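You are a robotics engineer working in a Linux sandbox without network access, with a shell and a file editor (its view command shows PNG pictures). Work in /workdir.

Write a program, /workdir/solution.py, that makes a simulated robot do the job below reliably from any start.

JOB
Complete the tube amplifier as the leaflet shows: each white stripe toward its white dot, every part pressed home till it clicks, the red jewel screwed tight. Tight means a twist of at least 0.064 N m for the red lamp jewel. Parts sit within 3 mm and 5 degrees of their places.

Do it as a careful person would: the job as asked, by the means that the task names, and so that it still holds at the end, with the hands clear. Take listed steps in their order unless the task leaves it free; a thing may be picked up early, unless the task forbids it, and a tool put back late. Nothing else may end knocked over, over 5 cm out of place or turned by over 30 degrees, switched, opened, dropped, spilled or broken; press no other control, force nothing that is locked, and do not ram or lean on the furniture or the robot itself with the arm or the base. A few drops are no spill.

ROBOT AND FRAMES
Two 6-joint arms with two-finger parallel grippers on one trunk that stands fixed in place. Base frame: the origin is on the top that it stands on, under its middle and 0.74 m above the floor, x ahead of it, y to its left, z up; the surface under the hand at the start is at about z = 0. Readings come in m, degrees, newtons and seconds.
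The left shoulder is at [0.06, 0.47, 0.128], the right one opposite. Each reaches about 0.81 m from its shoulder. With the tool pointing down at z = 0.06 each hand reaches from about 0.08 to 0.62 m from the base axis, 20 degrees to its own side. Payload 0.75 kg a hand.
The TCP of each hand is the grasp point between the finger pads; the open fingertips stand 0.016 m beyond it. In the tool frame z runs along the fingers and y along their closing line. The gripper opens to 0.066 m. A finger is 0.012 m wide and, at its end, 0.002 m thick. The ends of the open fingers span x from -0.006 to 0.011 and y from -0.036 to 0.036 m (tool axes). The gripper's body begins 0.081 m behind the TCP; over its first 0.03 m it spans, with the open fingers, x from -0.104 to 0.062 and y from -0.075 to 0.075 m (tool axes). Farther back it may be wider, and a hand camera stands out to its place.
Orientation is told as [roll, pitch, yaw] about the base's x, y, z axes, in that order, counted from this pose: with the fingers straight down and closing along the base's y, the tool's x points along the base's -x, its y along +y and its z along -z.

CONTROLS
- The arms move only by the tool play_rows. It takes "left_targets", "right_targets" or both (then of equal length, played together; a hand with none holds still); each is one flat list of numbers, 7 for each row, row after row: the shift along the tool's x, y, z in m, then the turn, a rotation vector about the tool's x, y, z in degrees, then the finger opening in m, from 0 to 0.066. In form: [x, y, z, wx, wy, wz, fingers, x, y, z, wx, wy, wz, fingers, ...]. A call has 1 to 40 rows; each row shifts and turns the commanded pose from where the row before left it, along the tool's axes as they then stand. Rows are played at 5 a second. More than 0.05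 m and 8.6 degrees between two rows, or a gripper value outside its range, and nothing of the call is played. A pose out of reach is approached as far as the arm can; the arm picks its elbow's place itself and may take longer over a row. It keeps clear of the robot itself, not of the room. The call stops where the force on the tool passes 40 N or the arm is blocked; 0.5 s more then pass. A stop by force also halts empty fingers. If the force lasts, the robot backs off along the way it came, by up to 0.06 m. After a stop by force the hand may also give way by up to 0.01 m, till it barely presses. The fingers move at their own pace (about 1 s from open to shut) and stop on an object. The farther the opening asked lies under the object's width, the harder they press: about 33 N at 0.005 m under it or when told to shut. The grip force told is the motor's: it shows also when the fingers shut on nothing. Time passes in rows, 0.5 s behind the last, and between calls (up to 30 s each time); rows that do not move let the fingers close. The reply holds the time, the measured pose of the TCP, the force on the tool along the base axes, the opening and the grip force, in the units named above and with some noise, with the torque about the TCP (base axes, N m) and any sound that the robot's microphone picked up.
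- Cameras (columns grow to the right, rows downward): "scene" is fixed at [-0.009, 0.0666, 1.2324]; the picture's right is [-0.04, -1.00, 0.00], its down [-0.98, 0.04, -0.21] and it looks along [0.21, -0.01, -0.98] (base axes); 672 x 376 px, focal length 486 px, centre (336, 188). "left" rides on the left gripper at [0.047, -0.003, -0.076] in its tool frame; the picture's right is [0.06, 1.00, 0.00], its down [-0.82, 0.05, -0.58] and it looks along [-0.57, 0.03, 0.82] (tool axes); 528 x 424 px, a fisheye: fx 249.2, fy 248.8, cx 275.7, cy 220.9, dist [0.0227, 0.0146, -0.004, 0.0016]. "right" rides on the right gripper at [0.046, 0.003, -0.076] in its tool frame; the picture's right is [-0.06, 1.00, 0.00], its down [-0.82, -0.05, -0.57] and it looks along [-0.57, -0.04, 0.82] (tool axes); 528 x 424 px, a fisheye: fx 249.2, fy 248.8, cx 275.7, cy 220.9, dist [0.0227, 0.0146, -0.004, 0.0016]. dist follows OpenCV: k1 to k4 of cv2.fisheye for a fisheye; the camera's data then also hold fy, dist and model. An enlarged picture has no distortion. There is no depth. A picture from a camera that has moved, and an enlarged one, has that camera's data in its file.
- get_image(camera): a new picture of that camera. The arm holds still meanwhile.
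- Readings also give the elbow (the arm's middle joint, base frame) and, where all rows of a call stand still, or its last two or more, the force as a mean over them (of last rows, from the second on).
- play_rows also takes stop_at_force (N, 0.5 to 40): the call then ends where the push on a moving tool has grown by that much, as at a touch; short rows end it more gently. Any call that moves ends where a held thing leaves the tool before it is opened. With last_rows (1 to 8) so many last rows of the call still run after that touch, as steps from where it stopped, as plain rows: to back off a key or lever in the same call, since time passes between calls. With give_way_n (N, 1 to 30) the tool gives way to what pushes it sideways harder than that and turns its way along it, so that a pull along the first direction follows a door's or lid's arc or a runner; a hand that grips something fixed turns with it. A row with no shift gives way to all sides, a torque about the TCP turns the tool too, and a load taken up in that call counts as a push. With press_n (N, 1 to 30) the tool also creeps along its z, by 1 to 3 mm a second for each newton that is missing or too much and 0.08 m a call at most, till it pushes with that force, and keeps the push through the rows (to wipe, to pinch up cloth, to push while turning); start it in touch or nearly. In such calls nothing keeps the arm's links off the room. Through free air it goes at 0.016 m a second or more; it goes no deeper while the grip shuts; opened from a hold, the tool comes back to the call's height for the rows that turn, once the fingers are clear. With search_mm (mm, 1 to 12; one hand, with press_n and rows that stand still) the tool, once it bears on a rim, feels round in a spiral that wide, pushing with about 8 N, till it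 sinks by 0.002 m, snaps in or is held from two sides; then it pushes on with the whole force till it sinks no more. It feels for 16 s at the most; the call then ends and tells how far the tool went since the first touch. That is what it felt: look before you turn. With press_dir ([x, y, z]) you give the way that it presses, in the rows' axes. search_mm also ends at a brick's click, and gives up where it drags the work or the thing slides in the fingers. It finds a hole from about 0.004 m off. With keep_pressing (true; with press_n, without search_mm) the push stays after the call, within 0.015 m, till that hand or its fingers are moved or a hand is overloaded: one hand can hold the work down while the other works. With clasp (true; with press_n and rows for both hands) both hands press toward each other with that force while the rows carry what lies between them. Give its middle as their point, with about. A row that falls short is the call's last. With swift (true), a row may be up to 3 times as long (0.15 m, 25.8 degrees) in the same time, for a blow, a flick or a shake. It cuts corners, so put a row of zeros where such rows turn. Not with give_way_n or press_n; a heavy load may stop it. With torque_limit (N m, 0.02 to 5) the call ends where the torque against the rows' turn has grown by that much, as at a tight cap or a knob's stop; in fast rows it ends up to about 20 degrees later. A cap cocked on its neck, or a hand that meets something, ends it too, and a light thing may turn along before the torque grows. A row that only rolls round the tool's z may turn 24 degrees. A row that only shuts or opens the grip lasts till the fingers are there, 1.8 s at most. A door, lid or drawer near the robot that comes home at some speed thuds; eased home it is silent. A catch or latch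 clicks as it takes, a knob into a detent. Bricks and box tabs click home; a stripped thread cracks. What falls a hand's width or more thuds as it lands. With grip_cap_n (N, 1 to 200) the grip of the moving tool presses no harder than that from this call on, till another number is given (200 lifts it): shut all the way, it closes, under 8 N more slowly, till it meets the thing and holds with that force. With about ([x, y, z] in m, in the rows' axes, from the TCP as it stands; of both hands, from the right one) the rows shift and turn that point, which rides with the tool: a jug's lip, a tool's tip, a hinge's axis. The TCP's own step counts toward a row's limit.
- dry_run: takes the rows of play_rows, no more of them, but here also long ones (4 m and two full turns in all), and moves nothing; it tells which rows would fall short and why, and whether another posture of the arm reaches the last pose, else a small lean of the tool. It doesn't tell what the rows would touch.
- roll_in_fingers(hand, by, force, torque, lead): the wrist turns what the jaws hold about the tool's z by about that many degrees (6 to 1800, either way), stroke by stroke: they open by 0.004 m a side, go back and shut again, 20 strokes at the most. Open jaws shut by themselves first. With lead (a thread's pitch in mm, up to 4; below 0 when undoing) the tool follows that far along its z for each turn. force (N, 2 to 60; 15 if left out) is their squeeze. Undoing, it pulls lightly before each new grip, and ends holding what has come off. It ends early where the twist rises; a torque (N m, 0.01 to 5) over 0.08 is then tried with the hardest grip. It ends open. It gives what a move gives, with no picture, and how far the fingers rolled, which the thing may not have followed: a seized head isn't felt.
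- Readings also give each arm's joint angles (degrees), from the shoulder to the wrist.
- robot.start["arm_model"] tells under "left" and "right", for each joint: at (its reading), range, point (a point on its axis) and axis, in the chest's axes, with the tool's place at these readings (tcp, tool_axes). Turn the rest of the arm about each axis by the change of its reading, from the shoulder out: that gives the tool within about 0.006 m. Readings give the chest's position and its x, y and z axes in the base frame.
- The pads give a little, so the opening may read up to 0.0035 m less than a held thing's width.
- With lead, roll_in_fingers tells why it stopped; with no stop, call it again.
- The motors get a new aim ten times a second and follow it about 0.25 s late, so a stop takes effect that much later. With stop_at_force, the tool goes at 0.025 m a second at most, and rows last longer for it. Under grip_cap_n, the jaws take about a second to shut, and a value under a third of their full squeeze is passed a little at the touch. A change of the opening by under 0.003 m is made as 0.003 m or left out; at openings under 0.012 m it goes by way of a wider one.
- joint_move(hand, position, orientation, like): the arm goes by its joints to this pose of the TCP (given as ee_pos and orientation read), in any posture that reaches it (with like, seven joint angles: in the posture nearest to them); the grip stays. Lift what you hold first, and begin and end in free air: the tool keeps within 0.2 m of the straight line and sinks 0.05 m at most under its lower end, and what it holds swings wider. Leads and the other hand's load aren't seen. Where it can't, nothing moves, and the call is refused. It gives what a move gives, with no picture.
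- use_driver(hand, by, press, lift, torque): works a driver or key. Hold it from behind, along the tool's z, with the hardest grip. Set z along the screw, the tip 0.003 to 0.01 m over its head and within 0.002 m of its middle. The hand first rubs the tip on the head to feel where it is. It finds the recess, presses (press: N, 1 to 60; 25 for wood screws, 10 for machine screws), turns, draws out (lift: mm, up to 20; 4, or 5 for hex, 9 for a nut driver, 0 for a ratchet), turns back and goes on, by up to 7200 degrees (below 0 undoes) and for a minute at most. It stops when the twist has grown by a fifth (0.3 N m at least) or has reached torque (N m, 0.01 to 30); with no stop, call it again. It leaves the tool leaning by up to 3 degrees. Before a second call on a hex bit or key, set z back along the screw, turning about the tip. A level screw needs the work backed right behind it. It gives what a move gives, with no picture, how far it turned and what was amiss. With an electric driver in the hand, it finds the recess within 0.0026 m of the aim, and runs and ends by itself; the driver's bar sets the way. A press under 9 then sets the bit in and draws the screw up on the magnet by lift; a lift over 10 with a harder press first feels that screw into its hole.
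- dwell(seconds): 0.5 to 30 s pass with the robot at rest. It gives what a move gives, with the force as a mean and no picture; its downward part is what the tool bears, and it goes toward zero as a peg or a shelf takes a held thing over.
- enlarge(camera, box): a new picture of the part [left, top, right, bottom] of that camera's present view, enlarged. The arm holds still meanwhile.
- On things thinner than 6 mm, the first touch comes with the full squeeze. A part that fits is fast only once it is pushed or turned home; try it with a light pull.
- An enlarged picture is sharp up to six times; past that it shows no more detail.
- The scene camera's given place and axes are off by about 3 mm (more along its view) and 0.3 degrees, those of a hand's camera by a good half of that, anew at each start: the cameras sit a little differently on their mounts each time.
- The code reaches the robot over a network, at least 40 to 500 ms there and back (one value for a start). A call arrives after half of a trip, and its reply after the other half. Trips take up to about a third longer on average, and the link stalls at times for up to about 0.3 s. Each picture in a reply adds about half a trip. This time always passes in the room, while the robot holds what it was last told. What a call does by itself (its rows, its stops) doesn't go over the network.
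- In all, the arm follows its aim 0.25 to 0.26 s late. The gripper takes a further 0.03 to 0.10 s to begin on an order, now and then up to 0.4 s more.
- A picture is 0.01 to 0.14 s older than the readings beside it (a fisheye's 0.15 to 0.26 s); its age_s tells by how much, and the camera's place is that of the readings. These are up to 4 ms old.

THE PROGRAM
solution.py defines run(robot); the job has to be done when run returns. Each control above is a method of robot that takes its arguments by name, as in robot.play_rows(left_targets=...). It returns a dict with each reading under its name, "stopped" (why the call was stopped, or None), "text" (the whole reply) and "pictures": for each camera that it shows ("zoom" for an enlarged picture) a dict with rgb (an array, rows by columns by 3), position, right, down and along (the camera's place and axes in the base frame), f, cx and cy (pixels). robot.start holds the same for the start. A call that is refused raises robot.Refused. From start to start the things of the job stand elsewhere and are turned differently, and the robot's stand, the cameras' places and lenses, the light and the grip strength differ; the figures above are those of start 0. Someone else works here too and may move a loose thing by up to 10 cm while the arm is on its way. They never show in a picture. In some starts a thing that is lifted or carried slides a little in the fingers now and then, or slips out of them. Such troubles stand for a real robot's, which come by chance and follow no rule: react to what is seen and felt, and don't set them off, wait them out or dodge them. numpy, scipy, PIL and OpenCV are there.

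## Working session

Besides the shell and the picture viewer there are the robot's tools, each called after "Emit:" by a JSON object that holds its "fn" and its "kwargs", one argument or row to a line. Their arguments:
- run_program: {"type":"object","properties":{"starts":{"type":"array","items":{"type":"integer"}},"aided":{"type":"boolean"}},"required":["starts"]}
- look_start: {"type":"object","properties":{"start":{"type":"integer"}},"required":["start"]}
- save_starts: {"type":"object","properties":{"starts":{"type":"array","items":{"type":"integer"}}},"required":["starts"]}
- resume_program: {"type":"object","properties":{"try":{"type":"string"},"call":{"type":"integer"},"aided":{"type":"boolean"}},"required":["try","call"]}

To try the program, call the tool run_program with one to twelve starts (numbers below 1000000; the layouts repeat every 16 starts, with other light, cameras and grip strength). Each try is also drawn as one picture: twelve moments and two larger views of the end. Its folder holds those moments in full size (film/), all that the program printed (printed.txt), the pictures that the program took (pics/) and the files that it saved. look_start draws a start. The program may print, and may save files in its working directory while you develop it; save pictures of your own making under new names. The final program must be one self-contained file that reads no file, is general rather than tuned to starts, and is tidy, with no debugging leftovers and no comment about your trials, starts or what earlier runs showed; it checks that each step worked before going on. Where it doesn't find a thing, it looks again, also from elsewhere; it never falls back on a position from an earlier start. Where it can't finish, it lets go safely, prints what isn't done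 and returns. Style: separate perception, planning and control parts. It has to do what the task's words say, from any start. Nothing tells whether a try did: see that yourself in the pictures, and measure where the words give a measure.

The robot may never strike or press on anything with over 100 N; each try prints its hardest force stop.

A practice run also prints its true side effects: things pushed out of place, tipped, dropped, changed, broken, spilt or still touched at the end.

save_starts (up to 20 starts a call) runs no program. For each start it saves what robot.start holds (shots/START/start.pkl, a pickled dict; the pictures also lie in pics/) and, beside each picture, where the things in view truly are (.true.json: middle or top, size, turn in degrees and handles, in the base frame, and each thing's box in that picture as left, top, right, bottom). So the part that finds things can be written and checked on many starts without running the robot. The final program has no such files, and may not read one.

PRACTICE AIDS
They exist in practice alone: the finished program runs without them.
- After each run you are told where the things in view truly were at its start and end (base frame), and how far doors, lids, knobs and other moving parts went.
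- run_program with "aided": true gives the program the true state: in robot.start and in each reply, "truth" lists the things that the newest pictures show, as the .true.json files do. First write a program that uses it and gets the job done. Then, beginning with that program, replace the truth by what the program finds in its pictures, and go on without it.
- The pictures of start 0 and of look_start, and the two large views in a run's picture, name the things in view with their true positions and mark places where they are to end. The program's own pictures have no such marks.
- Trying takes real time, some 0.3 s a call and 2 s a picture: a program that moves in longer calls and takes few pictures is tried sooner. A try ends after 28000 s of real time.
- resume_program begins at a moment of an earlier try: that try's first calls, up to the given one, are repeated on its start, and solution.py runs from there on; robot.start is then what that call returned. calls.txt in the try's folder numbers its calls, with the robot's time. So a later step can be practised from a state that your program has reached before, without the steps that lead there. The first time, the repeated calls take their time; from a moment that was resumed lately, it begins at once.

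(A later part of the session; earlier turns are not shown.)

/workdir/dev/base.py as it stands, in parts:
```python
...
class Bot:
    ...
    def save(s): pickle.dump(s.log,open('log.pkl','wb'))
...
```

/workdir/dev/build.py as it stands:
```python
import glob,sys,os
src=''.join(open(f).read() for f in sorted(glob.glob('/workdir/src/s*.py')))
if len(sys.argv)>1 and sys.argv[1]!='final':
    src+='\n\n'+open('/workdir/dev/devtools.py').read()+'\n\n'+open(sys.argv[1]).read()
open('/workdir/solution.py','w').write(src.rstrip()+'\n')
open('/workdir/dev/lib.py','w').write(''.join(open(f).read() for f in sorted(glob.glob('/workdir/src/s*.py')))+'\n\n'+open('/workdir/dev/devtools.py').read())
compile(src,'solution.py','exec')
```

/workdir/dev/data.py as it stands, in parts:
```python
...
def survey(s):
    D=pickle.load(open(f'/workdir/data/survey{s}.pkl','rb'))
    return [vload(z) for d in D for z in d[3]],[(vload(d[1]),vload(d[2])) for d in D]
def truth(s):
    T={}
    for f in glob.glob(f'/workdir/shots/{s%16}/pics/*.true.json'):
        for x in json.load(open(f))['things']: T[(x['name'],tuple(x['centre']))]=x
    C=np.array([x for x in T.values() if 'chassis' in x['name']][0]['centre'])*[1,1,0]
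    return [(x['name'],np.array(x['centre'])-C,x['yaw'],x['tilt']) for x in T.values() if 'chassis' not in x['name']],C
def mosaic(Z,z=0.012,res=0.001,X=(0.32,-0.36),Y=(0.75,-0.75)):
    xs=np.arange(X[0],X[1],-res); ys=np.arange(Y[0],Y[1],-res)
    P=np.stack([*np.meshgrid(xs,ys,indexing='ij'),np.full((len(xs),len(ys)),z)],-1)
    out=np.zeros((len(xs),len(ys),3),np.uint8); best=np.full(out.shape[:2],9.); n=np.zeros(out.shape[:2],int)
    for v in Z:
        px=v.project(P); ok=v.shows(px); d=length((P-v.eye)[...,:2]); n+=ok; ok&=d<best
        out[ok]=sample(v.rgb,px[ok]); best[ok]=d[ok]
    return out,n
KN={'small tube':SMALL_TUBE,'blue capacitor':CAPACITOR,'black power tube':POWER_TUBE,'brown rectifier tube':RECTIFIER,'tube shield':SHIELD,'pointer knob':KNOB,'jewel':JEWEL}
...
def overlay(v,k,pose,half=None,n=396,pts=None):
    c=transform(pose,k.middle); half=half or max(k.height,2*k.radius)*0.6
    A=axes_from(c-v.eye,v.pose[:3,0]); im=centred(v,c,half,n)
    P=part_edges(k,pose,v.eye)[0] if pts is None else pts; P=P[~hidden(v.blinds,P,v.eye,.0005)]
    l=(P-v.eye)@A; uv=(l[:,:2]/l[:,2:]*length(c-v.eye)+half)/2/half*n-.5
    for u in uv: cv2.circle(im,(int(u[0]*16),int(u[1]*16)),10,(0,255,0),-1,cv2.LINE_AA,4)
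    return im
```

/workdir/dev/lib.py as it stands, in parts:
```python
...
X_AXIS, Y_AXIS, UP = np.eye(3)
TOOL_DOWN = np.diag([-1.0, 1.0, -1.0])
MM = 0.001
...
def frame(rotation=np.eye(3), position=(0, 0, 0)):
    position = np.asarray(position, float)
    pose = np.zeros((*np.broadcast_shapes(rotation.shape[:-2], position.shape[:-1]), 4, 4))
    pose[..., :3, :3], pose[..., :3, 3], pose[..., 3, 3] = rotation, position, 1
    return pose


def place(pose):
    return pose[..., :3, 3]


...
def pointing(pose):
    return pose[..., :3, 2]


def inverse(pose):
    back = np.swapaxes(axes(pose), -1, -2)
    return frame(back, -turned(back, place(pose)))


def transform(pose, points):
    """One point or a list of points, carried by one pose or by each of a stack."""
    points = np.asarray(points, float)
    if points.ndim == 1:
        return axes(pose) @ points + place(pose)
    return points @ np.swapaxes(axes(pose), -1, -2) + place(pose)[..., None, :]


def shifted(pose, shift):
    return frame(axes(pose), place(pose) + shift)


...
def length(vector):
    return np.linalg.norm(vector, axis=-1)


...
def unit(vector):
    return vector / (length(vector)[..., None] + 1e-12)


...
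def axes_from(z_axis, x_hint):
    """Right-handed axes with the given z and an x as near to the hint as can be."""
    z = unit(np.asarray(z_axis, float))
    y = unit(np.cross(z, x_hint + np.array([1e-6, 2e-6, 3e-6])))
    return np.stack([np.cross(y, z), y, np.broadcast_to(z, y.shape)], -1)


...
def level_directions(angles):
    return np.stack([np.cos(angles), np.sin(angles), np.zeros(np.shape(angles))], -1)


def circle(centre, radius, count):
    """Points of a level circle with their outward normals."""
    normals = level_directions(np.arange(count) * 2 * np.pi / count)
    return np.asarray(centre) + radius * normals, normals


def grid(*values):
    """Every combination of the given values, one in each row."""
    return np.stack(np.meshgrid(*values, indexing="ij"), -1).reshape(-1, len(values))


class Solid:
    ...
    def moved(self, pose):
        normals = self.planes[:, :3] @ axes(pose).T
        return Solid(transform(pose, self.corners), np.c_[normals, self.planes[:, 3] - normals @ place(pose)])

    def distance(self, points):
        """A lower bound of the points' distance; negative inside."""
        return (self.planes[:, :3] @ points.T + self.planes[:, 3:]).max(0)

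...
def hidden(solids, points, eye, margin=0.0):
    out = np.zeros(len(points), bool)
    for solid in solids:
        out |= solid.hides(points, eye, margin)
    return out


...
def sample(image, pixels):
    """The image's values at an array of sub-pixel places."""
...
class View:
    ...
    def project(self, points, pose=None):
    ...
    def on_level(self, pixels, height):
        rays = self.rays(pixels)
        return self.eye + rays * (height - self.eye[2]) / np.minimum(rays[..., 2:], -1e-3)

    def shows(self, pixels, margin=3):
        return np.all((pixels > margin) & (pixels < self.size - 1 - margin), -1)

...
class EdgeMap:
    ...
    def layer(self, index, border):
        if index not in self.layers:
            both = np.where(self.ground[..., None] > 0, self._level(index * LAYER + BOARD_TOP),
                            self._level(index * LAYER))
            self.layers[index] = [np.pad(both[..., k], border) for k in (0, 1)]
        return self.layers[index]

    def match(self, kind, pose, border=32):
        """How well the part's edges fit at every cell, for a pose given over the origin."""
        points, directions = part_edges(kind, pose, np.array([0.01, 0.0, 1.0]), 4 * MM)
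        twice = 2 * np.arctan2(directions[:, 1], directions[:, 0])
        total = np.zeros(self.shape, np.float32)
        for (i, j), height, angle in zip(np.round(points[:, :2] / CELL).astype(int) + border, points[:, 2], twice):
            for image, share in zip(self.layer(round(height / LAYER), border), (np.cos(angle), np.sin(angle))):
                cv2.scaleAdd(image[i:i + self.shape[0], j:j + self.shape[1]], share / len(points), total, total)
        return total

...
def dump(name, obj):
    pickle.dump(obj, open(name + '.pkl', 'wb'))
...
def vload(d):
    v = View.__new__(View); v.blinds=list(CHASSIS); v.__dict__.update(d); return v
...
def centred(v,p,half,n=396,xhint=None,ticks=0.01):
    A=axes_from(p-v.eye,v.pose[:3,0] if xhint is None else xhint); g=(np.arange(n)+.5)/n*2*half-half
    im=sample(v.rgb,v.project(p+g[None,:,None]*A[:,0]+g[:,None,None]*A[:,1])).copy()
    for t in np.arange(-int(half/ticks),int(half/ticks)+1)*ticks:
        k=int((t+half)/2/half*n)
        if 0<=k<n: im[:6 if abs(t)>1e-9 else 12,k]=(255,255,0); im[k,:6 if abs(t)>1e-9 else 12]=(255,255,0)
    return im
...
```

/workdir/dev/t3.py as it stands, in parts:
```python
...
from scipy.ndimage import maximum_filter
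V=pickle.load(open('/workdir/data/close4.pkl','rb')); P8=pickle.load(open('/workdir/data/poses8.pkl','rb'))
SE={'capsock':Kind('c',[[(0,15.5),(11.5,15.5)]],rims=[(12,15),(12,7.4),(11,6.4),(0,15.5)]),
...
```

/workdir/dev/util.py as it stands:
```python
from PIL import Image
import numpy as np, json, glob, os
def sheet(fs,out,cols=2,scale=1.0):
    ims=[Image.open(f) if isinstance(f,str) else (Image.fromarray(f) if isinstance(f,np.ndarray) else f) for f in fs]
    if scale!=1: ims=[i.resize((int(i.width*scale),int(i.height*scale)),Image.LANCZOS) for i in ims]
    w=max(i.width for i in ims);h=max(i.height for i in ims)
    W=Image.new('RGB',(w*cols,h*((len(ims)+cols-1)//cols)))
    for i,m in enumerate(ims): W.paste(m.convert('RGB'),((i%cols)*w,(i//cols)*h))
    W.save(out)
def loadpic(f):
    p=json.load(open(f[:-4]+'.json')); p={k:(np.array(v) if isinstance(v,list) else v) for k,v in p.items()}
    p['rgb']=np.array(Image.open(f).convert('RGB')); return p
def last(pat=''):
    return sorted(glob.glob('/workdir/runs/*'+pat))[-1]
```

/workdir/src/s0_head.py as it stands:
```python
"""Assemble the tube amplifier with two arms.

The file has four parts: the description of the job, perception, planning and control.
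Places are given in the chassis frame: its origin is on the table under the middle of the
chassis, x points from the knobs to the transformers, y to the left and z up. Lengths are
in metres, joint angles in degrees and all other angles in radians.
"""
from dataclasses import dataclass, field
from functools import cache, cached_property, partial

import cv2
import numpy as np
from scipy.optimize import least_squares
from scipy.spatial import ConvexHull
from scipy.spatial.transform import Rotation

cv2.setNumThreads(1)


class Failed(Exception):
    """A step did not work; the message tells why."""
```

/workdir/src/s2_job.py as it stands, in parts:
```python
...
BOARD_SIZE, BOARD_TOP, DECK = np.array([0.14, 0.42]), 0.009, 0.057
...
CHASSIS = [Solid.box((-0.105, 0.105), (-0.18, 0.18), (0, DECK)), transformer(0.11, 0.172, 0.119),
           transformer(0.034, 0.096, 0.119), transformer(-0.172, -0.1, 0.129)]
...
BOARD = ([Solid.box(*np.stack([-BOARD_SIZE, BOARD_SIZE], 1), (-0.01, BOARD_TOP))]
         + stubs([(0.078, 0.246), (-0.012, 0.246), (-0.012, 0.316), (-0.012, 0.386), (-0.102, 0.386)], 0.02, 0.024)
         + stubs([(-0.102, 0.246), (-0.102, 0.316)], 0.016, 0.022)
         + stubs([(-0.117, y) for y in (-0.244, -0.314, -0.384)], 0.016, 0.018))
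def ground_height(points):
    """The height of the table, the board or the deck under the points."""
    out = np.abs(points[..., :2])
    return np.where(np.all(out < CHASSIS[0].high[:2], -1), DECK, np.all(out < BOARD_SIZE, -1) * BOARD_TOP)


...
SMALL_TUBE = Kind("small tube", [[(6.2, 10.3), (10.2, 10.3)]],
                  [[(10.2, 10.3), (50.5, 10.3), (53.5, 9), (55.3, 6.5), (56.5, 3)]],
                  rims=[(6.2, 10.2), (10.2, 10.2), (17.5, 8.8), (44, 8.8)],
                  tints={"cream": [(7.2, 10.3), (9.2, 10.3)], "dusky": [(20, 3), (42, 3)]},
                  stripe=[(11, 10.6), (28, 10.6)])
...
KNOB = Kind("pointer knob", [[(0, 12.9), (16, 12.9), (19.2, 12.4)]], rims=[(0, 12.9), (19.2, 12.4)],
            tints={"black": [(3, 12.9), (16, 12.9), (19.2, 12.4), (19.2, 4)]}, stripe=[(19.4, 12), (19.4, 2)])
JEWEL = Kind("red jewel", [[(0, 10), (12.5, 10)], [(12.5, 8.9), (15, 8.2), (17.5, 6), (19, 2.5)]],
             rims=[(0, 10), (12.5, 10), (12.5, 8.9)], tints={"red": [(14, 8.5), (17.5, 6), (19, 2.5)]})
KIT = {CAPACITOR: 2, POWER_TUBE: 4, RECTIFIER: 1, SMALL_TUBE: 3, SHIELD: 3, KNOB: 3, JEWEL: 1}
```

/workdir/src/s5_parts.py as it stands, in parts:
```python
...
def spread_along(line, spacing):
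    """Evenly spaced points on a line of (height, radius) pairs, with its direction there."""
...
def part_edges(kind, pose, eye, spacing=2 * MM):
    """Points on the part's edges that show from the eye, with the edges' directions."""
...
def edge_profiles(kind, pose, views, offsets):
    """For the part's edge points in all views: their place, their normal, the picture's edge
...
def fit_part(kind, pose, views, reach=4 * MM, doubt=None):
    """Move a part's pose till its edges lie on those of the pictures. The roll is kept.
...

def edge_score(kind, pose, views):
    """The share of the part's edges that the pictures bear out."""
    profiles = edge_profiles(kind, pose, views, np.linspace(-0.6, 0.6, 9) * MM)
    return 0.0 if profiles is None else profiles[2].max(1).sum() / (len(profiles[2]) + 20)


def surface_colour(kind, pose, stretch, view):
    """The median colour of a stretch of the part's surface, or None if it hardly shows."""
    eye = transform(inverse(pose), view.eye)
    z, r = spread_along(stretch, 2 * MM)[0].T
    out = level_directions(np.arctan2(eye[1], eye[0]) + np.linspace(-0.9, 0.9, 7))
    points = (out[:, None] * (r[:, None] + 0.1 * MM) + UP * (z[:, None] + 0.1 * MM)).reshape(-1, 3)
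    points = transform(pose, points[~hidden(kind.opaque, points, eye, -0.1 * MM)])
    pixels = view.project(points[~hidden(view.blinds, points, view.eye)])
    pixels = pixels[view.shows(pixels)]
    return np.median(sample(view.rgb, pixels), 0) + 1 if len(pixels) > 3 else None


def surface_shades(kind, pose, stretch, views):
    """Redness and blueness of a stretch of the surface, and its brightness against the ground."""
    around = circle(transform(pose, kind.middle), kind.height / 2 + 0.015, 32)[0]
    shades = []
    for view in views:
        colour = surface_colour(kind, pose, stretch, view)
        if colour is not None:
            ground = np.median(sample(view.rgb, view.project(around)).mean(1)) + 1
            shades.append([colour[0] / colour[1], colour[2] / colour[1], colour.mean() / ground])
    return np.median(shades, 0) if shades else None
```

```bash
cd /workdir; python3 - <<'E'
p='src/s5_parts.py'; s=open(p).read()
a=s.index('def edge_score')
s=s[:a]+'''def edge_score(kind, pose, views):
    """The share of the part's edges that the pictures bear out."""
    profiles = edge_profiles(kind, pose, views, np.linspace(-0.6, 0.6, 9) * MM)
    return 0.0 if profiles is None else profiles[2].max(1).sum() / (len(profiles[2]) + 25)


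# For each tint, the ranges of red over green, of blue over green and of its brightness against the ground.
TINTS = {"blue": [(0.1, 1.05), (1.2, 9), (0.1, 9)], "red": [(3, 99), (0.1, 9), (0.1, 9)],
         "black": [(0.85, 1.7), (0.45, 1.15), (0.01, 0.55)], "brown": [(1.5, 2.6), (0.1, 0.9), (0.3, 0.8)],
         "cream": [(0.9, 1.25), (0.75, 1.1), (1.0, 9)], "dusky": [(0.9, 1.27), (0.77, 1.1), (0.3, 0.88)],
         "grey": [(0.9, 1.4), (0.62, 1.1), (0.6, 1.4)]}


def surface_colour(kind, pose, stretch, view):
    """The median colour of a stretch of the part's surface, or None if it hardly shows."""
    eye = transform(inverse(pose), view.eye)
    z, r = spread_along(stretch, 2 * MM)[0].T
    out = level_directions(np.arctan2(eye[1], eye[0]) + np.linspace(-0.9, 0.9, 7))
    points = (out[:, None] * (r[:, None] + 0.1 * MM) + UP * (z[:, None] + 0.1 * MM)).reshape(-1, 3)
    points = transform(pose, points[~hidden(kind.opaque, points, eye, -0.1 * MM)])
    pixels = view.project(points[~hidden(view.blinds, points, view.eye)])
    pixels = pixels[view.shows(pixels)]
    return np.median(sample(view.rgb, pixels), 0) + 1 if len(pixels) > 3 else None


def tint_score(kind, pose, views):
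    """How well the colours at this pose suit the kind, from 0.3 to 1."""
    around, misfit = circle(transform(pose, kind.middle), kind.height / 2 + 0.015, 32)[0], 0.0
    grounds = [np.median(sample(view.rgb, view.project(around)).mean(1)) + 1 for view in views]
    for tint, stretch in kind.tints.items():
        colours = [surface_colour(kind, pose, stretch, view) for view in views]
        shades = [[c[0] / c[1], c[2] / c[1], c.mean() / ground] for c, ground in zip(colours, grounds) if c is not None]
        shade = np.median(shades, 0) if shades else None
        misfit += np.sum(np.log(shade / np.clip(shade, *np.transpose(TINTS[tint]))) ** 2) if shades else 0.01
    return 0.3 + 0.7 * np.exp(-misfit / 0.2 ** 2)


def end_for_end(kind, pose):
    return pose @ frame(TOOL_DOWN, UP * kind.height)


def best_fit(kind, poses, views, reach):
    """The best of the fits from several first guesses, as (score, pose)."""
    fits = [fit_part(kind, pose, views, reach) for pose in poses]
    return max(((edge_score(kind, p, views) * tint_score(kind, p, views), p) for p in fits), key=lambda fit: fit[0])


'''
open(p,'w').write(s)
E
cat > src/s5b_search.py <<'E'
# ======================================================================================
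# Perception: finding the loose parts
# ======================================================================================

CELL, LAYER, SHEET_HEIGHT = 2 * MM, 4 * MM, 0.02
TABLE_AREA = np.array([[-0.345, -0.68], [0.3, 0.68]])
LEVELS = [(0.0, TABLE_AREA), (BOARD_TOP, np.stack([-BOARD_SIZE - 0.02, BOARD_SIZE + 0.02])),
          (DECK, np.stack([CHASSIS[0].low[:2], CHASSIS[0].high[:2]]))]
FOUND_SCORE = 0.33


@dataclass(eq=False)
class Part:
    kind: Kind
    pose: np.ndarray
    score: float = 1.0

    @property
    def middle(self):
        return transform(self.pose, self.kind.middle)

    def solids(self):
        return [solid.moved(self.pose) for solid in self.kind.solids]

    def runs_into(self, solids):
        """Whether much of the part's axis lies in the solids."""
        axis = transform(self.pose, np.linspace(0.1, 0.9, 9)[:, None] * UP * self.kind.height)
        return bool(solids) and np.mean(np.min([solid.distance(axis) for solid in solids], 0) < 2 * MM) > 0.4


def cell_places(low, shape, height):
    return grid(np.arange(shape[0]), np.arange(shape[1]), [0]).reshape(*shape, 3) * CELL + [*low, height]


def edges_laid_flat(view):
    """A view's edges on a level sheet: the eye, the sheet's first corner and the sheet."""
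    corners = view.on_level(grid((0, view.size[0]), (0, view.size[1])), SHEET_HEIGHT)[:, :2]
    corners = np.clip(corners, view.eye[:2] - 1.3 * view.eye[2], view.eye[:2] + 1.3 * view.eye[2])
    places = cell_places(corners.min(0), (np.ptp(corners, axis=0) / CELL).astype(int) + 2, SHEET_HEIGHT)
    pixels = view.project(places)
    pixel_size = length(view.on_level(view.size / 2, SHEET_HEIGHT) - view.eye) / view.focal[0]
    soft = cv2.GaussianBlur(view.edges.astype(np.float32) - 128, (0, 0), 1.1 * MM / pixel_size)
    edge = sample(soft, pixels) @ [1, 1j] / 127
    along = np.sqrt(edge)
    (xu, xv), (yu, yv) = (np.moveaxis(np.gradient(pixels, axis=k), -1, 0) for k in (0, 1))
    flat = (yv * along.real - yu * along.imag) + 1j * (xu * along.imag - xv * along.real)
    flat = flat ** 2 * np.abs(edge) / (np.abs(flat) ** 2 + 1e-12)
    raised = places.reshape(-1, 3) + UP * (ground_height(places) == DECK).reshape(-1, 1) * DECK
    shown = ~hidden(view.blinds, raised, view.eye).reshape(places.shape[:2]) & view.shows(pixels)
    weight = shown * unit(view.eye - places)[..., 2] ** 4
    return view.eye, corners.min(0), np.dstack([flat.real * weight, flat.imag * weight, weight]).astype(np.float32)


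class EdgeMap:
    """The edges of several views on level layers over a ground; where the views agree, they add up."""

    BORDER = 32

    def __init__(self, sheets, ground, area):
        self.sheets, self.ground, self.low = sheets, ground, area[0]
        self.shape = tuple(np.ceil((area[1] - area[0]) / CELL).astype(int))
        self.layer = lru_cache(12)(self._layer)

    def _layer(self, index):
        height, low = self.ground + index * LAYER, self.low - self.BORDER * CELL
        total = np.zeros((*np.add(self.shape, 2 * self.BORDER), 3), np.float32)
        for eye, corner, sheet in self.sheets:
            scale = (eye[2] - height) / (eye[2] - SHEET_HEIGHT)
            first = (eye[:2] + (corner - eye[:2]) * scale - low) / CELL
            a = np.clip(first, 0, total.shape[:2]).astype(int)
            b = np.clip(first + np.multiply(sheet.shape[:2], scale), 0, total.shape[:2]).astype(int)
            if np.all(b > a):
                move = np.array([[scale, 0, first[1] - a[1]], [0, scale, first[0] - a[0]]])
                total[a[0]:b[0], a[1]:b[1]] += cv2.warpAffine(sheet, move, tuple((b - a)[::-1].tolist()))
        return [total[..., k] / (total[..., 2] + 0.3) for k in (0, 1)]

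    def match(self, kind, pose):
        """How well the part's edges fit at every cell, for a pose given over the origin."""
        points, directions = part_edges(kind, pose, np.array([0.01, 0.0, 1.0]), 4 * MM)
        twice = 2 * np.arctan2(directions[:, 1], directions[:, 0])
        cells = np.round(points / [CELL, CELL, LAYER]).astype(int) + [self.BORDER, self.BORDER, 0]
        total = np.zeros(self.shape, np.float32)
        for k in np.argsort(cells[:, 2]):
            i, j, index = cells[k]
            for image, share in zip(self.layer(index), (np.cos(twice[k]), np.sin(twice[k]))):
                cv2.scaleAdd(image[i:i + self.shape[0], j:j + self.shape[1]], share / len(points), total, total)
        return total

    def guesses(self, kind, poses):
        """The poses at which the part fits better than anywhere nearby, as (fit, pose)."""
        best, which = np.full(self.shape, -1, np.float32), np.zeros(self.shape, int)
        for index, pose in enumerate(poses):
            fit = self.match(kind, pose)
            which[fit > best] = index
            best = np.maximum(best, fit)
        peaks = np.argwhere((best == cv2.dilate(best, np.ones((7, 7)))) & (best > 0.05))
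        return [(best[i, j], shifted(poses[which[i, j]], [*(self.low + np.array([i, j]) * CELL), self.ground]))
                for i, j in peaks]


def resting_poses(kind):
    """The ways a part can rest over the origin: lying, and standing on either end."""
    headings = np.linspace(0, 2 * np.pi, 40 if kind.height > 0.03 else 16, endpoint=False)
    lying = axes_from(level_directions(headings), UP)
    return [frame(lying, UP * kind.radius - lying @ kind.middle), [np.eye(4), end_for_end(kind, np.eye(4))]]


def views_of(point, views, count=4):
    """The views that show a point best."""
    usable = [v for v in views if v.shows(v.project(point), 25) and not hidden(v.blinds, point[None], v.eye)[0]]
    return sorted(usable, key=lambda view: length(view.eye - point) / view.focal[0])[:count]


def rough_guesses(views, kinds, area):
    """For each kind, lists of likely poses (lying, standing) within the area, the best first."""
    sheets = [edges_laid_flat(view) for view in views]
    guesses = {kind: [[], []] for kind in kinds}
    for ground, extent in LEVELS:
        window = np.stack([np.maximum(extent[0], area[0]), np.minimum(extent[1], area[1])])
        if np.all(window[1] - window[0] > CELL):
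            edges = EdgeMap(sheets, ground, window)
            for posture in (0, 1):
                for kind in kinds:
                    guesses[kind][posture] += edges.guesses(kind, resting_poses(kind)[posture])
            edges.layer.cache_clear()
    return {kind: [[pose for _, pose in sorted(group, key=lambda guess: -guess[0])] for group in groups]
            for kind, groups in guesses.items()}


def find_parts(views, wanted, known, area=TABLE_AREA):
    """Up to wanted[kind] parts of each kind that lie in the area and outside the known solids."""
    guesses, found, known = rough_guesses(views, wanted, area), [], list(known)
    for kind in sorted(wanted, key=lambda kind: -kind.height):
        fitted = []
        for group, patience in zip(guesses[kind], (30, 10) if kind.height > 0.03 else (6, 16)):
            for pose in group[:200]:
                guess = Part(kind, pose)
                seen_in = [] if guess.runs_into(known) else views_of(guess.middle, views)
                ends = [p for p in (pose, end_for_end(kind, pose)) if seen_in and tint_score(kind, p, seen_in) > 0.4]
                if ends:
                    score, pose = best_fit(kind, [pose, end_for_end(kind, pose)], seen_in, 5 * MM)
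                    fitted.append(Part(kind, pose, score))
                    patience -= 1
                if not patience:
                    break
        missing = wanted[kind]
        for part in sorted(fitted, key=lambda part: -part.score):
            if missing and part.score > FOUND_SCORE and not part.runs_into(known):
                found.append(part)
                known += part.solids()
                missing -= 1
    return found


E
sed -i 's/from functools import cache, cached_property, partial/from functools import cache, cached_property, lru_cache, partial/' src/s0_head.py
python3 dev/build.py dev/e7.py; cd dev; cat > t12.py <<'E'
from data import *
import resource
for s in map(int,sys.argv[1:]):
    Z,_=survey(s); T,C=truth(s); t=time.time()
    F=find_parts(Z,{k:n+1 for k,n in KIT.items()},CHASSIS+BOARD)
    pickle.dump([(p.kind.name,p.pose,p.score) for p in F],open(f'/workdir/data/found{s}.pkl','wb'))
    line=''
    for k in KIT:
        line+=' | '+k.name.split()[-1][:4]+k.name[0]
        for p in [p for p in F if p.kind is k]:
            d=min([length(p.middle-c) for n,c,_,_ in T if KN[n] is k] or [9])
            line+=' %.2f'%p.score+('' if d<0.004 else '~%.0f'%(d*1e3) if d<.03 else '?')
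        for n,c,_,_ in T:
            if KN[n] is k and min([length(p.middle-c) for p in F if p.kind is k] or [9])>0.01: line+=' MISS'
    print(s,'%.0fs %dMB'%(time.time()-t,resource.getrusage(0).ru_maxrss/1e3),line,flush=True)
E
(python3 t12.py 0 1 2 3 4 5 6 7 & python3 t12.py 8 9 10 11 12 13 14 15; wait)
```

```text
8 27s 289MB  | capab 0.81 0.79 | tubeb 0.66 0.60 0.59 0.58 | rectb 0.54 0.52? | tubes 0.67 0.53 0.43? 0.35? MISS | shiet 0.79 0.70 0.67 0.61? | knobp 0.73 0.71 0.67? 0.48? | jewer 0.69? 0.39?
0 27s 291MB  | capab 0.80 0.80 | tubeb 0.69 0.68 0.63 MISS | rectb 0.71 0.41? | tubes 0.57 0.53 0.51? MISS | shiet 0.80 0.68 0.64 0.47? | knobp 0.72 0.71 0.71? 0.42? | jewer 0.38? 0.37?
9 26s 323MB  | capab 0.85 0.76 | tubeb 0.70 0.56 0.56 0.48 0.36? | rectb 0.60 0.52? | tubes 0.58 0.57 0.51 0.49? | shiet 0.77 0.76 0.73 0.48? | knobp 0.69 0.64 0.63? 0.35? | jewer 0.60? 0.55?
1 25s 323MB  | capab 0.76 0.72 | tubeb 0.57 0.56 0.56 0.51 0.34? | rectb 0.62 0.42? | tubes 0.53 0.50 0.44? MISS | shiet 0.79 0.66 0.62 0.46? | knobp 0.73 0.73 0.72? 0.45? | jewer 0.66? 0.40?
10 28s 366MB  | capab 0.77 0.77 | tubeb 0.60 0.57 0.56 0.55 | rectb 0.63 0.43? | tubes 0.60 0.60 0.53 0.39? | shiet 0.87? 0.78 0.67 0.65 | knobp 0.72? 0.68 0.66 0.36? | jewer 0.58? 0.39?
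2 28s 364MB  | capab 0.79 0.78 | tubeb 0.64 0.57 0.56 0.56 | rectb 0.58 0.44? | tubes 0.65 0.64 0.59 0.43? | shiet 0.79 0.71 0.61 0.45? | knobp 0.73 0.68 0.54? 0.38? | jewer 0.59? 0.37?
3 27s 397MB  | capab 0.79 MISS | tubeb 0.64 0.60 0.55 0.54 0.48? | rectb 0.63 0.38? | tubes 0.54 0.52 MISS | shiet 0.77 0.64 0.61 0.58? | knobp 0.72 0.72 0.64? 0.42? | jewer 0.58? 0.37?
11 30s 397MB  | capab 0.81 0.72 | tubeb 0.55 0.53 0.51 MISS | rectb 0.60 0.39? | tubes 0.51 0.47? MISS MISS | shiet 0.73 0.68 0.60 0.55? | knobp 0.70 0.69? 0.65 0.39? | jewer 0.65? 0.37?
4 25s 397MB  | capab MISS MISS | tubeb 0.68 0.62 0.61 0.34? 0.34? MISS | rectb 0.57 0.45? | tubes 0.59 0.56 0.55 | shiet 0.80 0.76 0.72 0.49? | knobp 0.77? 0.74 0.73 0.43? | jewer 0.62? 0.39?
12 25s 397MB  | capab 0.76 0.73 | tubeb 0.66 0.62 0.59 0.53 0.35? | rectb 0.65 0.58? | tubes 0.55 0.51 0.49? 0.47? MISS | shiet 0.70 0.66 0.60 0.46? | knobp 0.66? 0.62 0.62 0.37? | jewer 0.60? 0.38?
5 26s 398MB  | capab 0.87 0.79 | tubeb 0.67 0.62 0.61 0.56 0.36? | rectb 0.62 0.58? | tubes 0.66 0.55 0.49? 0.49? MISS | shiet 0.73 0.71 0.61 0.53? | knobp 0.66 0.65 0.61? 0.47? | jewer 0.61? 0.35?
13 27s 397MB  | capab 0.80 0.76 | tubeb 0.65 0.64 0.60 MISS | rectb 0.66 0.35? | tubes 0.62 0.60 0.49? 0.38? MISS | shiet 0.79 0.68? 0.67 0.66 | knobp 0.72? 0.66 0.64 0.51? | jewer 0.58? 0.36?
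6 25s 425MB  | capab 0.77 MISS | tubeb 0.65 0.62 0.62 0.55 0.39? | rectb 0.64 0.37? | tubes 0.61 0.54 0.52 0.50? | shiet 0.79 0.70 0.67 0.49? | knobp 0.65 0.64 0.62? 0.39? | jewer 0.73? 0.49?
14 30s 428MB  | capab 0.73 0.70 | tubeb 0.66 0.62 0.62 0.60 | rectb 0.66 0.47? | tubes 0.57 0.56 0.50 0.41? | shiet 0.78 0.74 0.67 0.46? | knobp 0.76? 0.75 0.72 0.37? | jewer 0.64? 0.37?
15 27s 428MB  | capab 0.77 0.70 | tubeb 0.64 0.61 0.55 MISS | rectb 0.63 0.46? | tubes 0.57? 0.56 0.54 0.33? MISS | shiet 0.79 0.72 0.71 0.49? | knobp 0.72 0.70? 0.68 0.42? | jewer 0.61? 0.39?
7 35s 425MB  | capab 0.75 0.69 | tubeb 0.64 0.55 0.54 0.47 0.35? | rectb 0.58 0.42? | tubes 0.54 0.53? 0.47? 0.47? MISS | shiet 0.80 0.67 0.65 0.58? | knobp 0.75 0.70 0.69 0.34? | jewer 0.64? 0.41?
```

```bash
cd /workdir; python3 - <<'E'
p='src/s5b_search.py'; s=open(p).read()
a=s.index('def find_parts')
s=s[:a]+'''def best_parts(parts, wanted, least_score):
    """The best-scored parts that do not run into each other, up to wanted[kind] of each kind."""
    chosen = []
    for part in sorted(parts, key=lambda part: -part.score):
        if (part.score > least_score and sum(other.kind is part.kind for other in chosen) < wanted[part.kind]
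                and not any(part.runs_into(other.solids()) or other.runs_into(part.solids()) for other in chosen)):
            chosen.append(part)
    return chosen


def find_parts(views, wanted, known, area=TABLE_AREA):
    """Up to wanted[kind] parts of each kind that lie in the area and outside the known solids."""
    guesses, fitted = rough_guesses(views, wanted, area), []
    for kind in sorted(wanted, key=lambda kind: -kind.height):
        taken = known + [solid for part in best_parts(fitted, wanted, SURE_SCORE) for solid in part.solids()]
        for group, patience in zip(guesses[kind], (30, 10) if kind.height > 0.03 else (6, 16)):
            for pose in group[:200]:
                guess, ends = Part(kind, pose), [pose, end_for_end(kind, pose)]
                seen_in = [] if guess.runs_into(taken) else views_of(guess.middle, views)
                if seen_in and max(tint_score(kind, end, seen_in) for end in ends) > 0.4:
                    score, pose = best_fit(kind, ends, seen_in, 5 * MM)
                    fitted += [part for part in [Part(kind, pose, score)] if not part.runs_into(known)]
                    patience -= 1
                if not patience:
                    break
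    return best_parts(fitted, wanted, FOUND_SCORE)


'''
s=s.replace("FOUND_SCORE = 0.33","FOUND_SCORE, SURE_SCORE = 0.33, 0.52")
open(p,'w').write(s)
E
python3 dev/build.py dev/e7.py; cd dev; python3 -c "
from data import *
Z,F=survey(0); print(Z[0].rgb.shape,Z[0].focal,len(Z))"; (python3 t12.py 0 1 2 3 4 5 6 7 & python3 t12.py 8 9 10 11 12 13 14 15; wait) | grep -o '^[0-9]* \|| [^|]*\(MISS\|jewer\)[^|]*' | tr -d '\n' | sed 's/\([0-9]\)?\([0-9]* |\)/\1?\n\2/g'
```

```text
(528, 528, 3) [420.9 420.9] 56
0 | tubes 0.57 0.53 0.51? MISS | jewer 0.38? 0.37?
8 | tubes 0.67 0.53 0.43? 0.35? MISS | jewer 0.69? 0.39?
1 | tubes 0.53 0.50 0.44? MISS | jewer 0.66? 0.40?
9 | jewer 0.60? 0.55?
2 | jewer 0.59? 0.36?
10 | jewer 0.58? 0.39?
3 | tubes 0.54 0.52 MISS | jewer 0.58? 0.37?
11 | tubes 0.51 0.47? MISS MISS | jewer 0.65? 0.37?
4 | jewer 0.62? 0.39?
12 | tubes 0.55 0.51 0.49? 0.47? MISS | jewer 0.60? 0.38?
5 | tubes 0.66 0.55 0.49? 0.49? MISS | jewer 0.61? 0.35?
13 | tubes 0.62 0.60 0.49? 0.38? MISS | jewer 0.58? 0.36?
6 | jewer 0.73? 0.49?
14 | jewer 0.64? 0.37?
7 | tubes 0.54 0.53? 0.47? 0.47? MISS | jewer 0.64? 0.41?
15 | tubes 0.57? 0.56 0.54 0.33? MISS | jewer 0.61? 0.39?
```

```bash
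cd /workdir/dev; cat > t13.py <<'E'
from data import *
KK={k.name:k for k in KIT}; ims=[]
for s in (0,8,1,3,11,12,5,13,7,15):
    Z,_=survey(s); T,C=truth(s); F=[Part(KK[n],p,sc) for n,p,sc in pickle.load(open(f'/workdir/data/found{s}.pkl','rb'))]
    for n,c,yaw,tilt in T:
        if KN[n] is SMALL_TUBE and min(length(p.middle-c) for p in F if p.kind is SMALL_TUBE)>0.01:
            v=views_of(c,Z)[0]; near=min(F,key=lambda p:length(p.middle-c)); print(s,c,tilt,near.kind.name,near.score,length(near.middle-c))
            ims.append(overlay(v,near.kind,near.pose,0.05,260) if length(near.middle-c)<0.03 else centred(v,c,.05,260))
    if s in (0,):
        for p in F:
            if p.kind is JEWEL: ims.append(overlay(views_of(p.middle,Z)[0],JEWEL,p.pose,0.03,260))
sheet(ims,'/workdir/pics/a.png',cols=5)
E
python3 t13.py
```

```text
0 [ 0.076 -0.254  0.019] 90 tube shield 0.7980169645159719 0.1387546337194234
8 [ 0.024 -0.266  0.019] 90 tube shield 0.7903803832236078 0.08852253282047412
1 [-0.193 -0.131  0.01 ] 90 tube shield 0.6182597785242436 0.08032272190514332
3 [-0.138 -0.463  0.01 ] 90 pointer knob 0.6428147882901434 0.05677242301480075
11 [-0.171 -0.308  0.015] 102 tube shield 0.7282558433598892 0.0836535767334032
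11 [ 0.09  -0.221  0.019] 90 pointer knob 0.6899299507361932 0.11238014592415299
12 [ 0.052 -0.316  0.019] 90 tube shield 0.6573117063120342 0.08990320525438396
5 [-0.054 -0.372  0.019] 90 pointer knob 0.6096081485507736 0.048095059365371236
13 [-0.091 -0.258  0.019] 90 tube shield 0.7919061586803569 0.0746102164724373
7 [ 0.058 -0.344  0.02 ] 88 tube shield 0.6709682696750694 0.04819822255204656
15 [-0.246 -0.306  0.01 ] 90 pointer knob 0.7247138174871086 0.10445280096850384
```

View /workdir/pics/a.png

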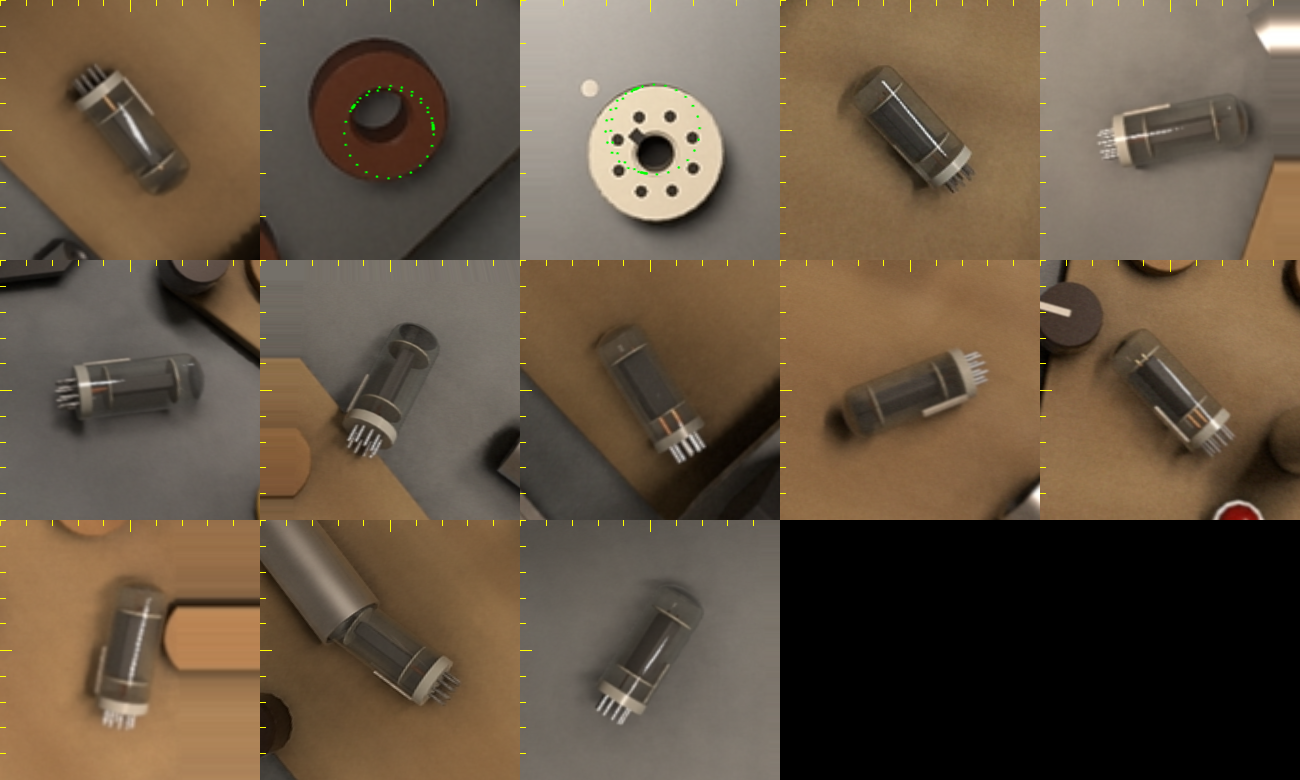

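```bash
cd /workdir; python3 - <<'E'
p='src/s5_parts.py'; s=open(p).read()
s=s.replace('''def tint_score(kind, pose, views):
    """How well the colours at this pose suit the kind, from 0.3 to 1."""''','''def tint_score(kind, pose, views, rough=False):
    """How well the colours at this pose suit the kind, from 0.3 to 1. For a rough pose, only the
    kind's first tint counts."""''')
s=s.replace("for tint, stretch in kind.tints.items():","for tint, stretch in list(kind.tints.items())[:1 if rough else None]:")
s=s.replace("if shades else 0.01","if shades else 0.025")
open(p,'w').write(s)
p='src/s2_job.py'; s=open(p).read()
s=s.replace('''{"cream": [(7.2, 10.3), (9.2, 10.3)], "dusky": [(20, 3), (42, 3)]}''','''{"dusky": [(20, 3), (42, 3)], "cream": [(7.2, 10.3), (9.2, 10.3)]}''')
open(p,'w').write(s)
p='src/s5b_search.py'; s=open(p).read()
s=s.replace("tint_score(kind, end, seen_in) for","tint_score(kind, end, seen_in, rough=True) for")
open(p,'w').write(s)
E
python3 dev/build.py dev/e7.py; cd dev; sed -i 's/CHASSIS+BOARD)/CHASSIS+FITTINGS+BOARD)/' t12.py;  (python3 t12.py 0 1 2 3 4 5 6 7 & python3 t12.py 8 9 10 11 12 13 14 15; wait) | sort -n
```

```text
0 26s 292MB  | capab 0.80 0.80 | tubeb 0.69 0.68 0.63 0.62 | rectb 0.71 0.41? | tubes 0.57 0.54 0.53 0.51? | shiet 0.80 0.68 0.64 0.47? | knobp 0.72 0.71 0.71? 0.42? | jewer
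1 25s 324MB  | capab 0.76 0.72 | tubeb 0.57 0.56 0.56 0.51 0.34? | rectb 0.62 0.37? | tubes 0.53 0.50 0.48 0.44? | shiet 0.79 0.66 0.62 0.51? | knobp 0.73 0.73 0.72? 0.45? | jewer 0.66?
2 25s 367MB  | capab 0.79 0.78 | tubeb 0.64 0.57 0.56 0.56 | rectb 0.58 0.34? | tubes 0.65 0.64 0.59 0.43? | shiet 0.79 0.71 0.61 0.49? | knobp 0.73 0.68 0.54? | jewer 0.59?
3 25s 397MB  | capab 0.79 0.73 | tubeb 0.64 0.60 0.55 0.54 | rectb 0.63 | tubes 0.54 0.52 MISS | shiet 0.77 0.74? 0.64 0.61 | knobp 0.72 0.72 0.64? | jewer 0.58?
4 23s 397MB  | capab 0.84 0.78 | tubeb 0.68 0.63 0.62 0.61 | rectb 0.57 | tubes 0.59 0.56 0.55 | shiet 0.80 0.76 0.72 0.49? | knobp 0.77? 0.74 0.73 0.43? | jewer 0.62?
5 24s 398MB  | capab 0.87 0.79 | tubeb 0.67 0.62 0.61 0.56 0.36? | rectb 0.62 0.58? | tubes 0.66 0.55 0.49? 0.49 | shiet 0.73 0.71 0.61 0.53? | knobp 0.66 0.65 0.61? 0.37? | jewer 0.61?
6 23s 426MB  | capab 0.85 0.77 | tubeb 0.65 0.62 0.62 0.55 | rectb 0.64 0.36? | tubes 0.61 0.54 0.52 0.50? | shiet 0.79 0.70 0.67 0.50? | knobp 0.65 0.64 0.62? 0.38? | jewer 0.73?
7 24s 426MB  | capab 0.75 0.69 | tubeb 0.64 0.55 0.54 0.47 | rectb 0.58 0.42? | tubes 0.54 0.53? 0.47? 0.45 | shiet 0.80 0.67 0.65 0.58? | knobp 0.75 0.70 0.69 0.43? | jewer 0.64?
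8 26s 290MB  | capab 0.81 0.79 | tubeb 0.66 0.60 0.59 0.58 | rectb 0.54 0.52? | tubes 0.67 0.60 0.53 0.43? | shiet 0.79 0.70 0.67 0.61? | knobp 0.73 0.71 0.67? 0.48? | jewer 0.69?
9 26s 326MB  | capab 0.85 0.76 | tubeb 0.70 0.56 0.56 0.48 0.36? | rectb 0.60 0.52? | tubes 0.58 0.57 0.51 0.49? | shiet 0.77 0.76 0.73 0.48? | knobp 0.69 0.64 0.63? 0.35? | jewer 0.60?
10 25s 365MB  | capab 0.77 0.77 | tubeb 0.60 0.57 0.56 0.55 | rectb 0.63 0.43? | tubes 0.60 0.60 0.53 0.39? | shiet 0.87? 0.78 0.67 0.65 | knobp 0.72? 0.68 0.66 0.33? | jewer 0.58?
11 25s 396MB  | capab 0.81 0.72 | tubeb 0.55 0.55 0.53 0.51 | rectb 0.60 0.37? | tubes 0.51 0.47? 0.42 MISS | shiet 0.73 0.68 0.60 0.55? | knobp 0.70 0.69? 0.65 | jewer 0.65?
12 23s 396MB  | capab 0.76 0.73 | tubeb 0.66 0.62 0.59 0.53 0.35? | rectb 0.65 0.58? | tubes 0.55 0.51 0.49? 0.47? MISS | shiet 0.70 0.66 0.60 0.46? | knobp 0.66? 0.62 0.62 0.37? | jewer 0.60?
13 25s 396MB  | capab 0.80 0.76 | tubeb 0.65 0.64 0.60 0.56 | rectb 0.66 | tubes 0.62 0.60 0.49? 0.45 | shiet 0.79 0.68? 0.67 0.66 | knobp 0.72? 0.66 0.64 0.40? | jewer 0.58?
14 24s 429MB  | capab 0.73 0.70 | tubeb 0.66 0.62 0.62 0.60 | rectb 0.66 0.38? | tubes 0.57 0.56 0.50 0.41? | shiet 0.78 0.74 0.67 0.55? | knobp 0.76? 0.75 0.72 | jewer 0.64?
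15 23s 429MB  | capab 0.77 0.70 | tubeb 0.64 0.61 0.59 0.55 | rectb 0.63 0.41? | tubes 0.57? 0.56 0.54 0.49 | shiet 0.79 0.72 0.71 0.49? | knobp 0.72 0.70? 0.68 0.42? | jewer 0.61?
```

```bash
cd /workdir/dev; cat > t13.py <<'E'
from data import *
KK={k.name:k for k in KIT}; ims=[]
for s in range(16):
    T,C=truth(s); F=[Part(KK[n],p,sc) for n,p,sc in pickle.load(open(f'/workdir/data/found{s}.pkl','rb'))]; Z=None
    for p in F:
        if p.kind in (KNOB,JEWEL): continue
        if p.score>0.46 and min([length(p.middle-c) for n,c,_,_ in T if KN[n] is p.kind] or [9])>0.01:
            print(s,p.kind.name,'%.2f'%p.score,p.middle,pointing(p.pose).round(1))
Z,_=survey(0); im,n=mosaic(Z); Image.fromarray(im).save('/workdir/pics/a.png')
E
python3 t13.py
```

```text
0 small tube 0.51 [-0.0683  0.0414  0.0812] [0. 0. 1.]
0 tube shield 0.47 [-0.1042  0.2469  0.0373] [-0.1  0.1  1. ]
1 tube shield 0.51 [-0.1049  0.3124  0.0321] [-0.  -0.1  1. ]
2 tube shield 0.49 [-0.1092  0.3805  0.0405] [ 0.  0. -1.]
3 tube shield 0.74 [-0.1193 -0.3137  0.041 ] [ 0. -0.  1.]
4 tube shield 0.49 [-0.1035  0.3122  0.0317] [-0.1 -0.1  1. ]
5 brown rectifier 0.58 [-0.1043  0.3821  0.046 ] [ 0.  0. -1.]
5 tube shield 0.53 [-0.1176 -0.3894  0.0418] [-0.1 -0.1  1. ]
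5 small tube 0.49 [-0.0705  0.1503  0.0822] [-0.1  0.1  1. ]
6 small tube 0.50 [-0.0694  0.0949  0.083 ] [-0. -0.  1.]
6 tube shield 0.50 [-0.0999  0.381   0.0362] [-0.  0.  1.]
7 tube shield 0.58 [ 0.1408 -0.2053  0.0133] [ 0.  1. -0.]
7 small tube 0.53 [ 0.1507 -0.1495  0.0104] [-0.6 -0.8  0. ]
7 small tube 0.47 [-0.0669  0.0408  0.0813] [ 0.1 -0.   1. ]
8 tube shield 0.61 [-0.1176 -0.3792  0.0324] [-0.   0.1  1. ]
8 brown rectifier 0.52 [-0.1166 -0.3141  0.0318] [ 0. -0.  1.]
9 brown rectifier 0.52 [-0.1039  0.3823  0.0498] [ 0.1  0.  -1. ]
9 small tube 0.49 [-0.0683  0.096   0.083 ] [0.  0.1 1. ]
9 tube shield 0.48 [-0.1174 -0.2438  0.0398] [ 0. -0.  1.]
10 tube shield 0.87 [-0.1185 -0.3824  0.042 ] [0. 0. 1.]
11 tube shield 0.55 [-0.1013  0.3805  0.043 ] [-0. -0. -1.]
11 small tube 0.47 [-0.0705  0.1509  0.0808] [-0.1  0.1  1. ]
12 brown rectifier 0.58 [-0.1037  0.3817  0.0453] [ 0.  0. -1.]
12 small tube 0.49 [-0.0678  0.0965  0.0823] [0.  0.1 1. ]
12 small tube 0.47 [-0.0702  0.1504  0.0825] [-0.1  0.1  1. ]
12 tube shield 0.46 [-0.1163 -0.3885  0.042 ] [-0.  -0.1  1. ]
13 tube shield 0.68 [-0.1037  0.3148  0.0398] [-0.  0.  1.]
13 small tube 0.49 [-0.0699  0.0968  0.0806] [-0.1  0.1  1. ]
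14 tube shield 0.55 [-0.1007  0.3804  0.0433] [ 0. -0. -1.]
15 small tube 0.57 [-0.0696  0.0431  0.0822] [-0.1  0.1  1. ]
15 tube shield 0.49 [-0.1037  0.3126  0.0328] [-0.  -0.1  1. ]
```

View /workdir/pics/a.png

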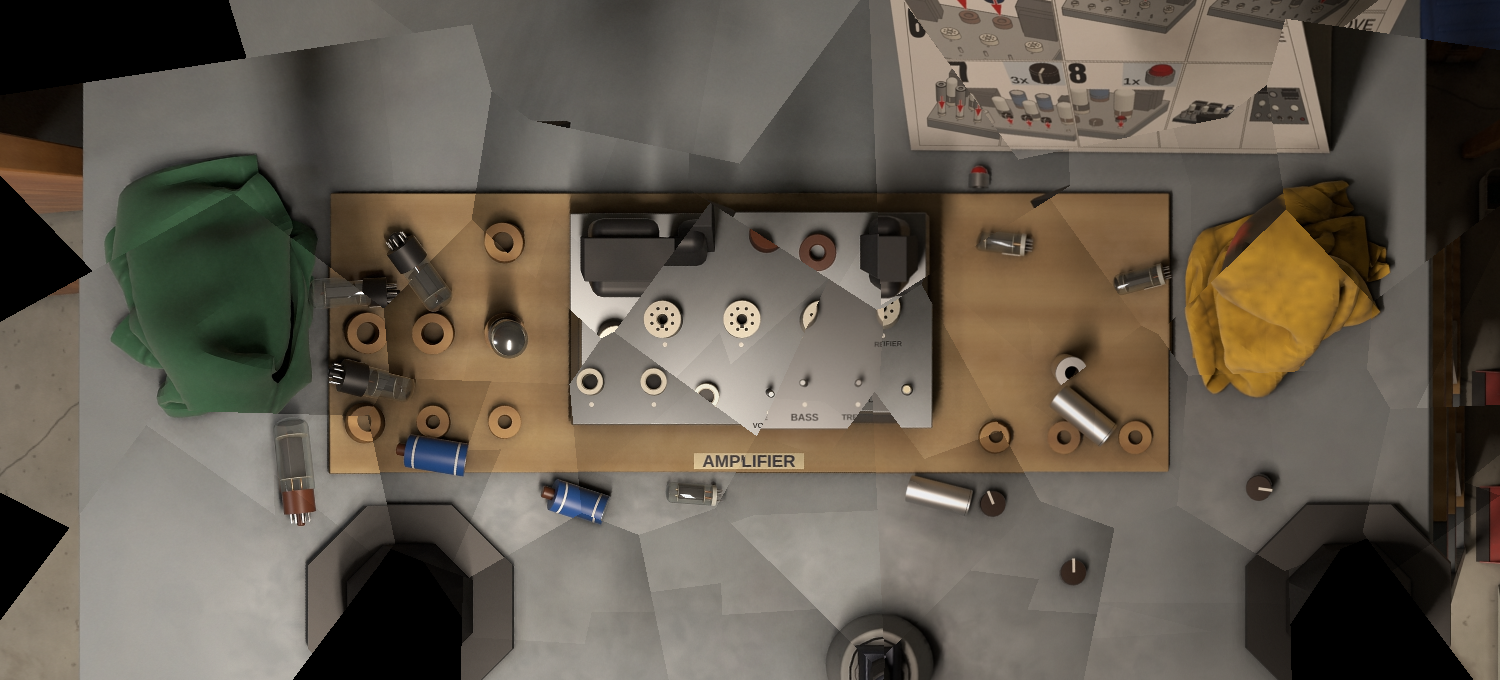

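```bash
cd /workdir/dev; cat > t14.py <<'E'
from data import *
ims=[]
Z,_=survey(0); c=np.array([0.143,-0.23,0.01]); V=views_of(c,Z,5); print(len(V))
ims+=[centred(v,c,0.02,260) for v in V]
D=pickle.load(open('/workdir/data/close4.pkl','rb'))
for n,p,vs in D:
    if n=='jewel':
        vs=[vload(v) for v in vs]; P=fit_part(JEWEL,frame(np.eye(3),[*p[:2],0]),vs,0.01); P=fit_part(JEWEL,P,vs); print(P[:3,2:].T,edge_score(JEWEL,P,vs))
        ims+=[np.zeros((260,260,3),np.uint8)]*(5-len(ims))+[overlay(v,JEWEL,P,0.016,260) for v in vs[:5]]
for s in (9,6,13):
    Z,_=survey(s); F=[p for n,p,sc in pickle.load(open(f'/workdir/data/found{s}.pkl','rb')) if n=='red jewel'][0]; print(F[:3,2:].T)
    ims+=[np.zeros((260,260,3),np.uint8)]*(-len(ims)%5)+[overlay(v,JEWEL,F,0.016,260) for v in views_of(place(F),Z,5)]
sheet(ims,'/workdir/pics/a.png',cols=5)
E
python3 t14.py
```

```text
5
[[ 0.0646  0.2001  0.9776]
 [ 0.2021 -0.0794 -0.0042]] 0.12417894245833806
[[ 0.0232 -0.0082  0.9997]
 [ 0.1808 -0.035   0.0026]]
[[ 0.0169  0.0061  0.9998]
 [ 0.0791 -0.3479  0.0121]]
[[ 0.0555  0.0683  0.9961]
 [ 0.064  -0.2166  0.0095]]
```

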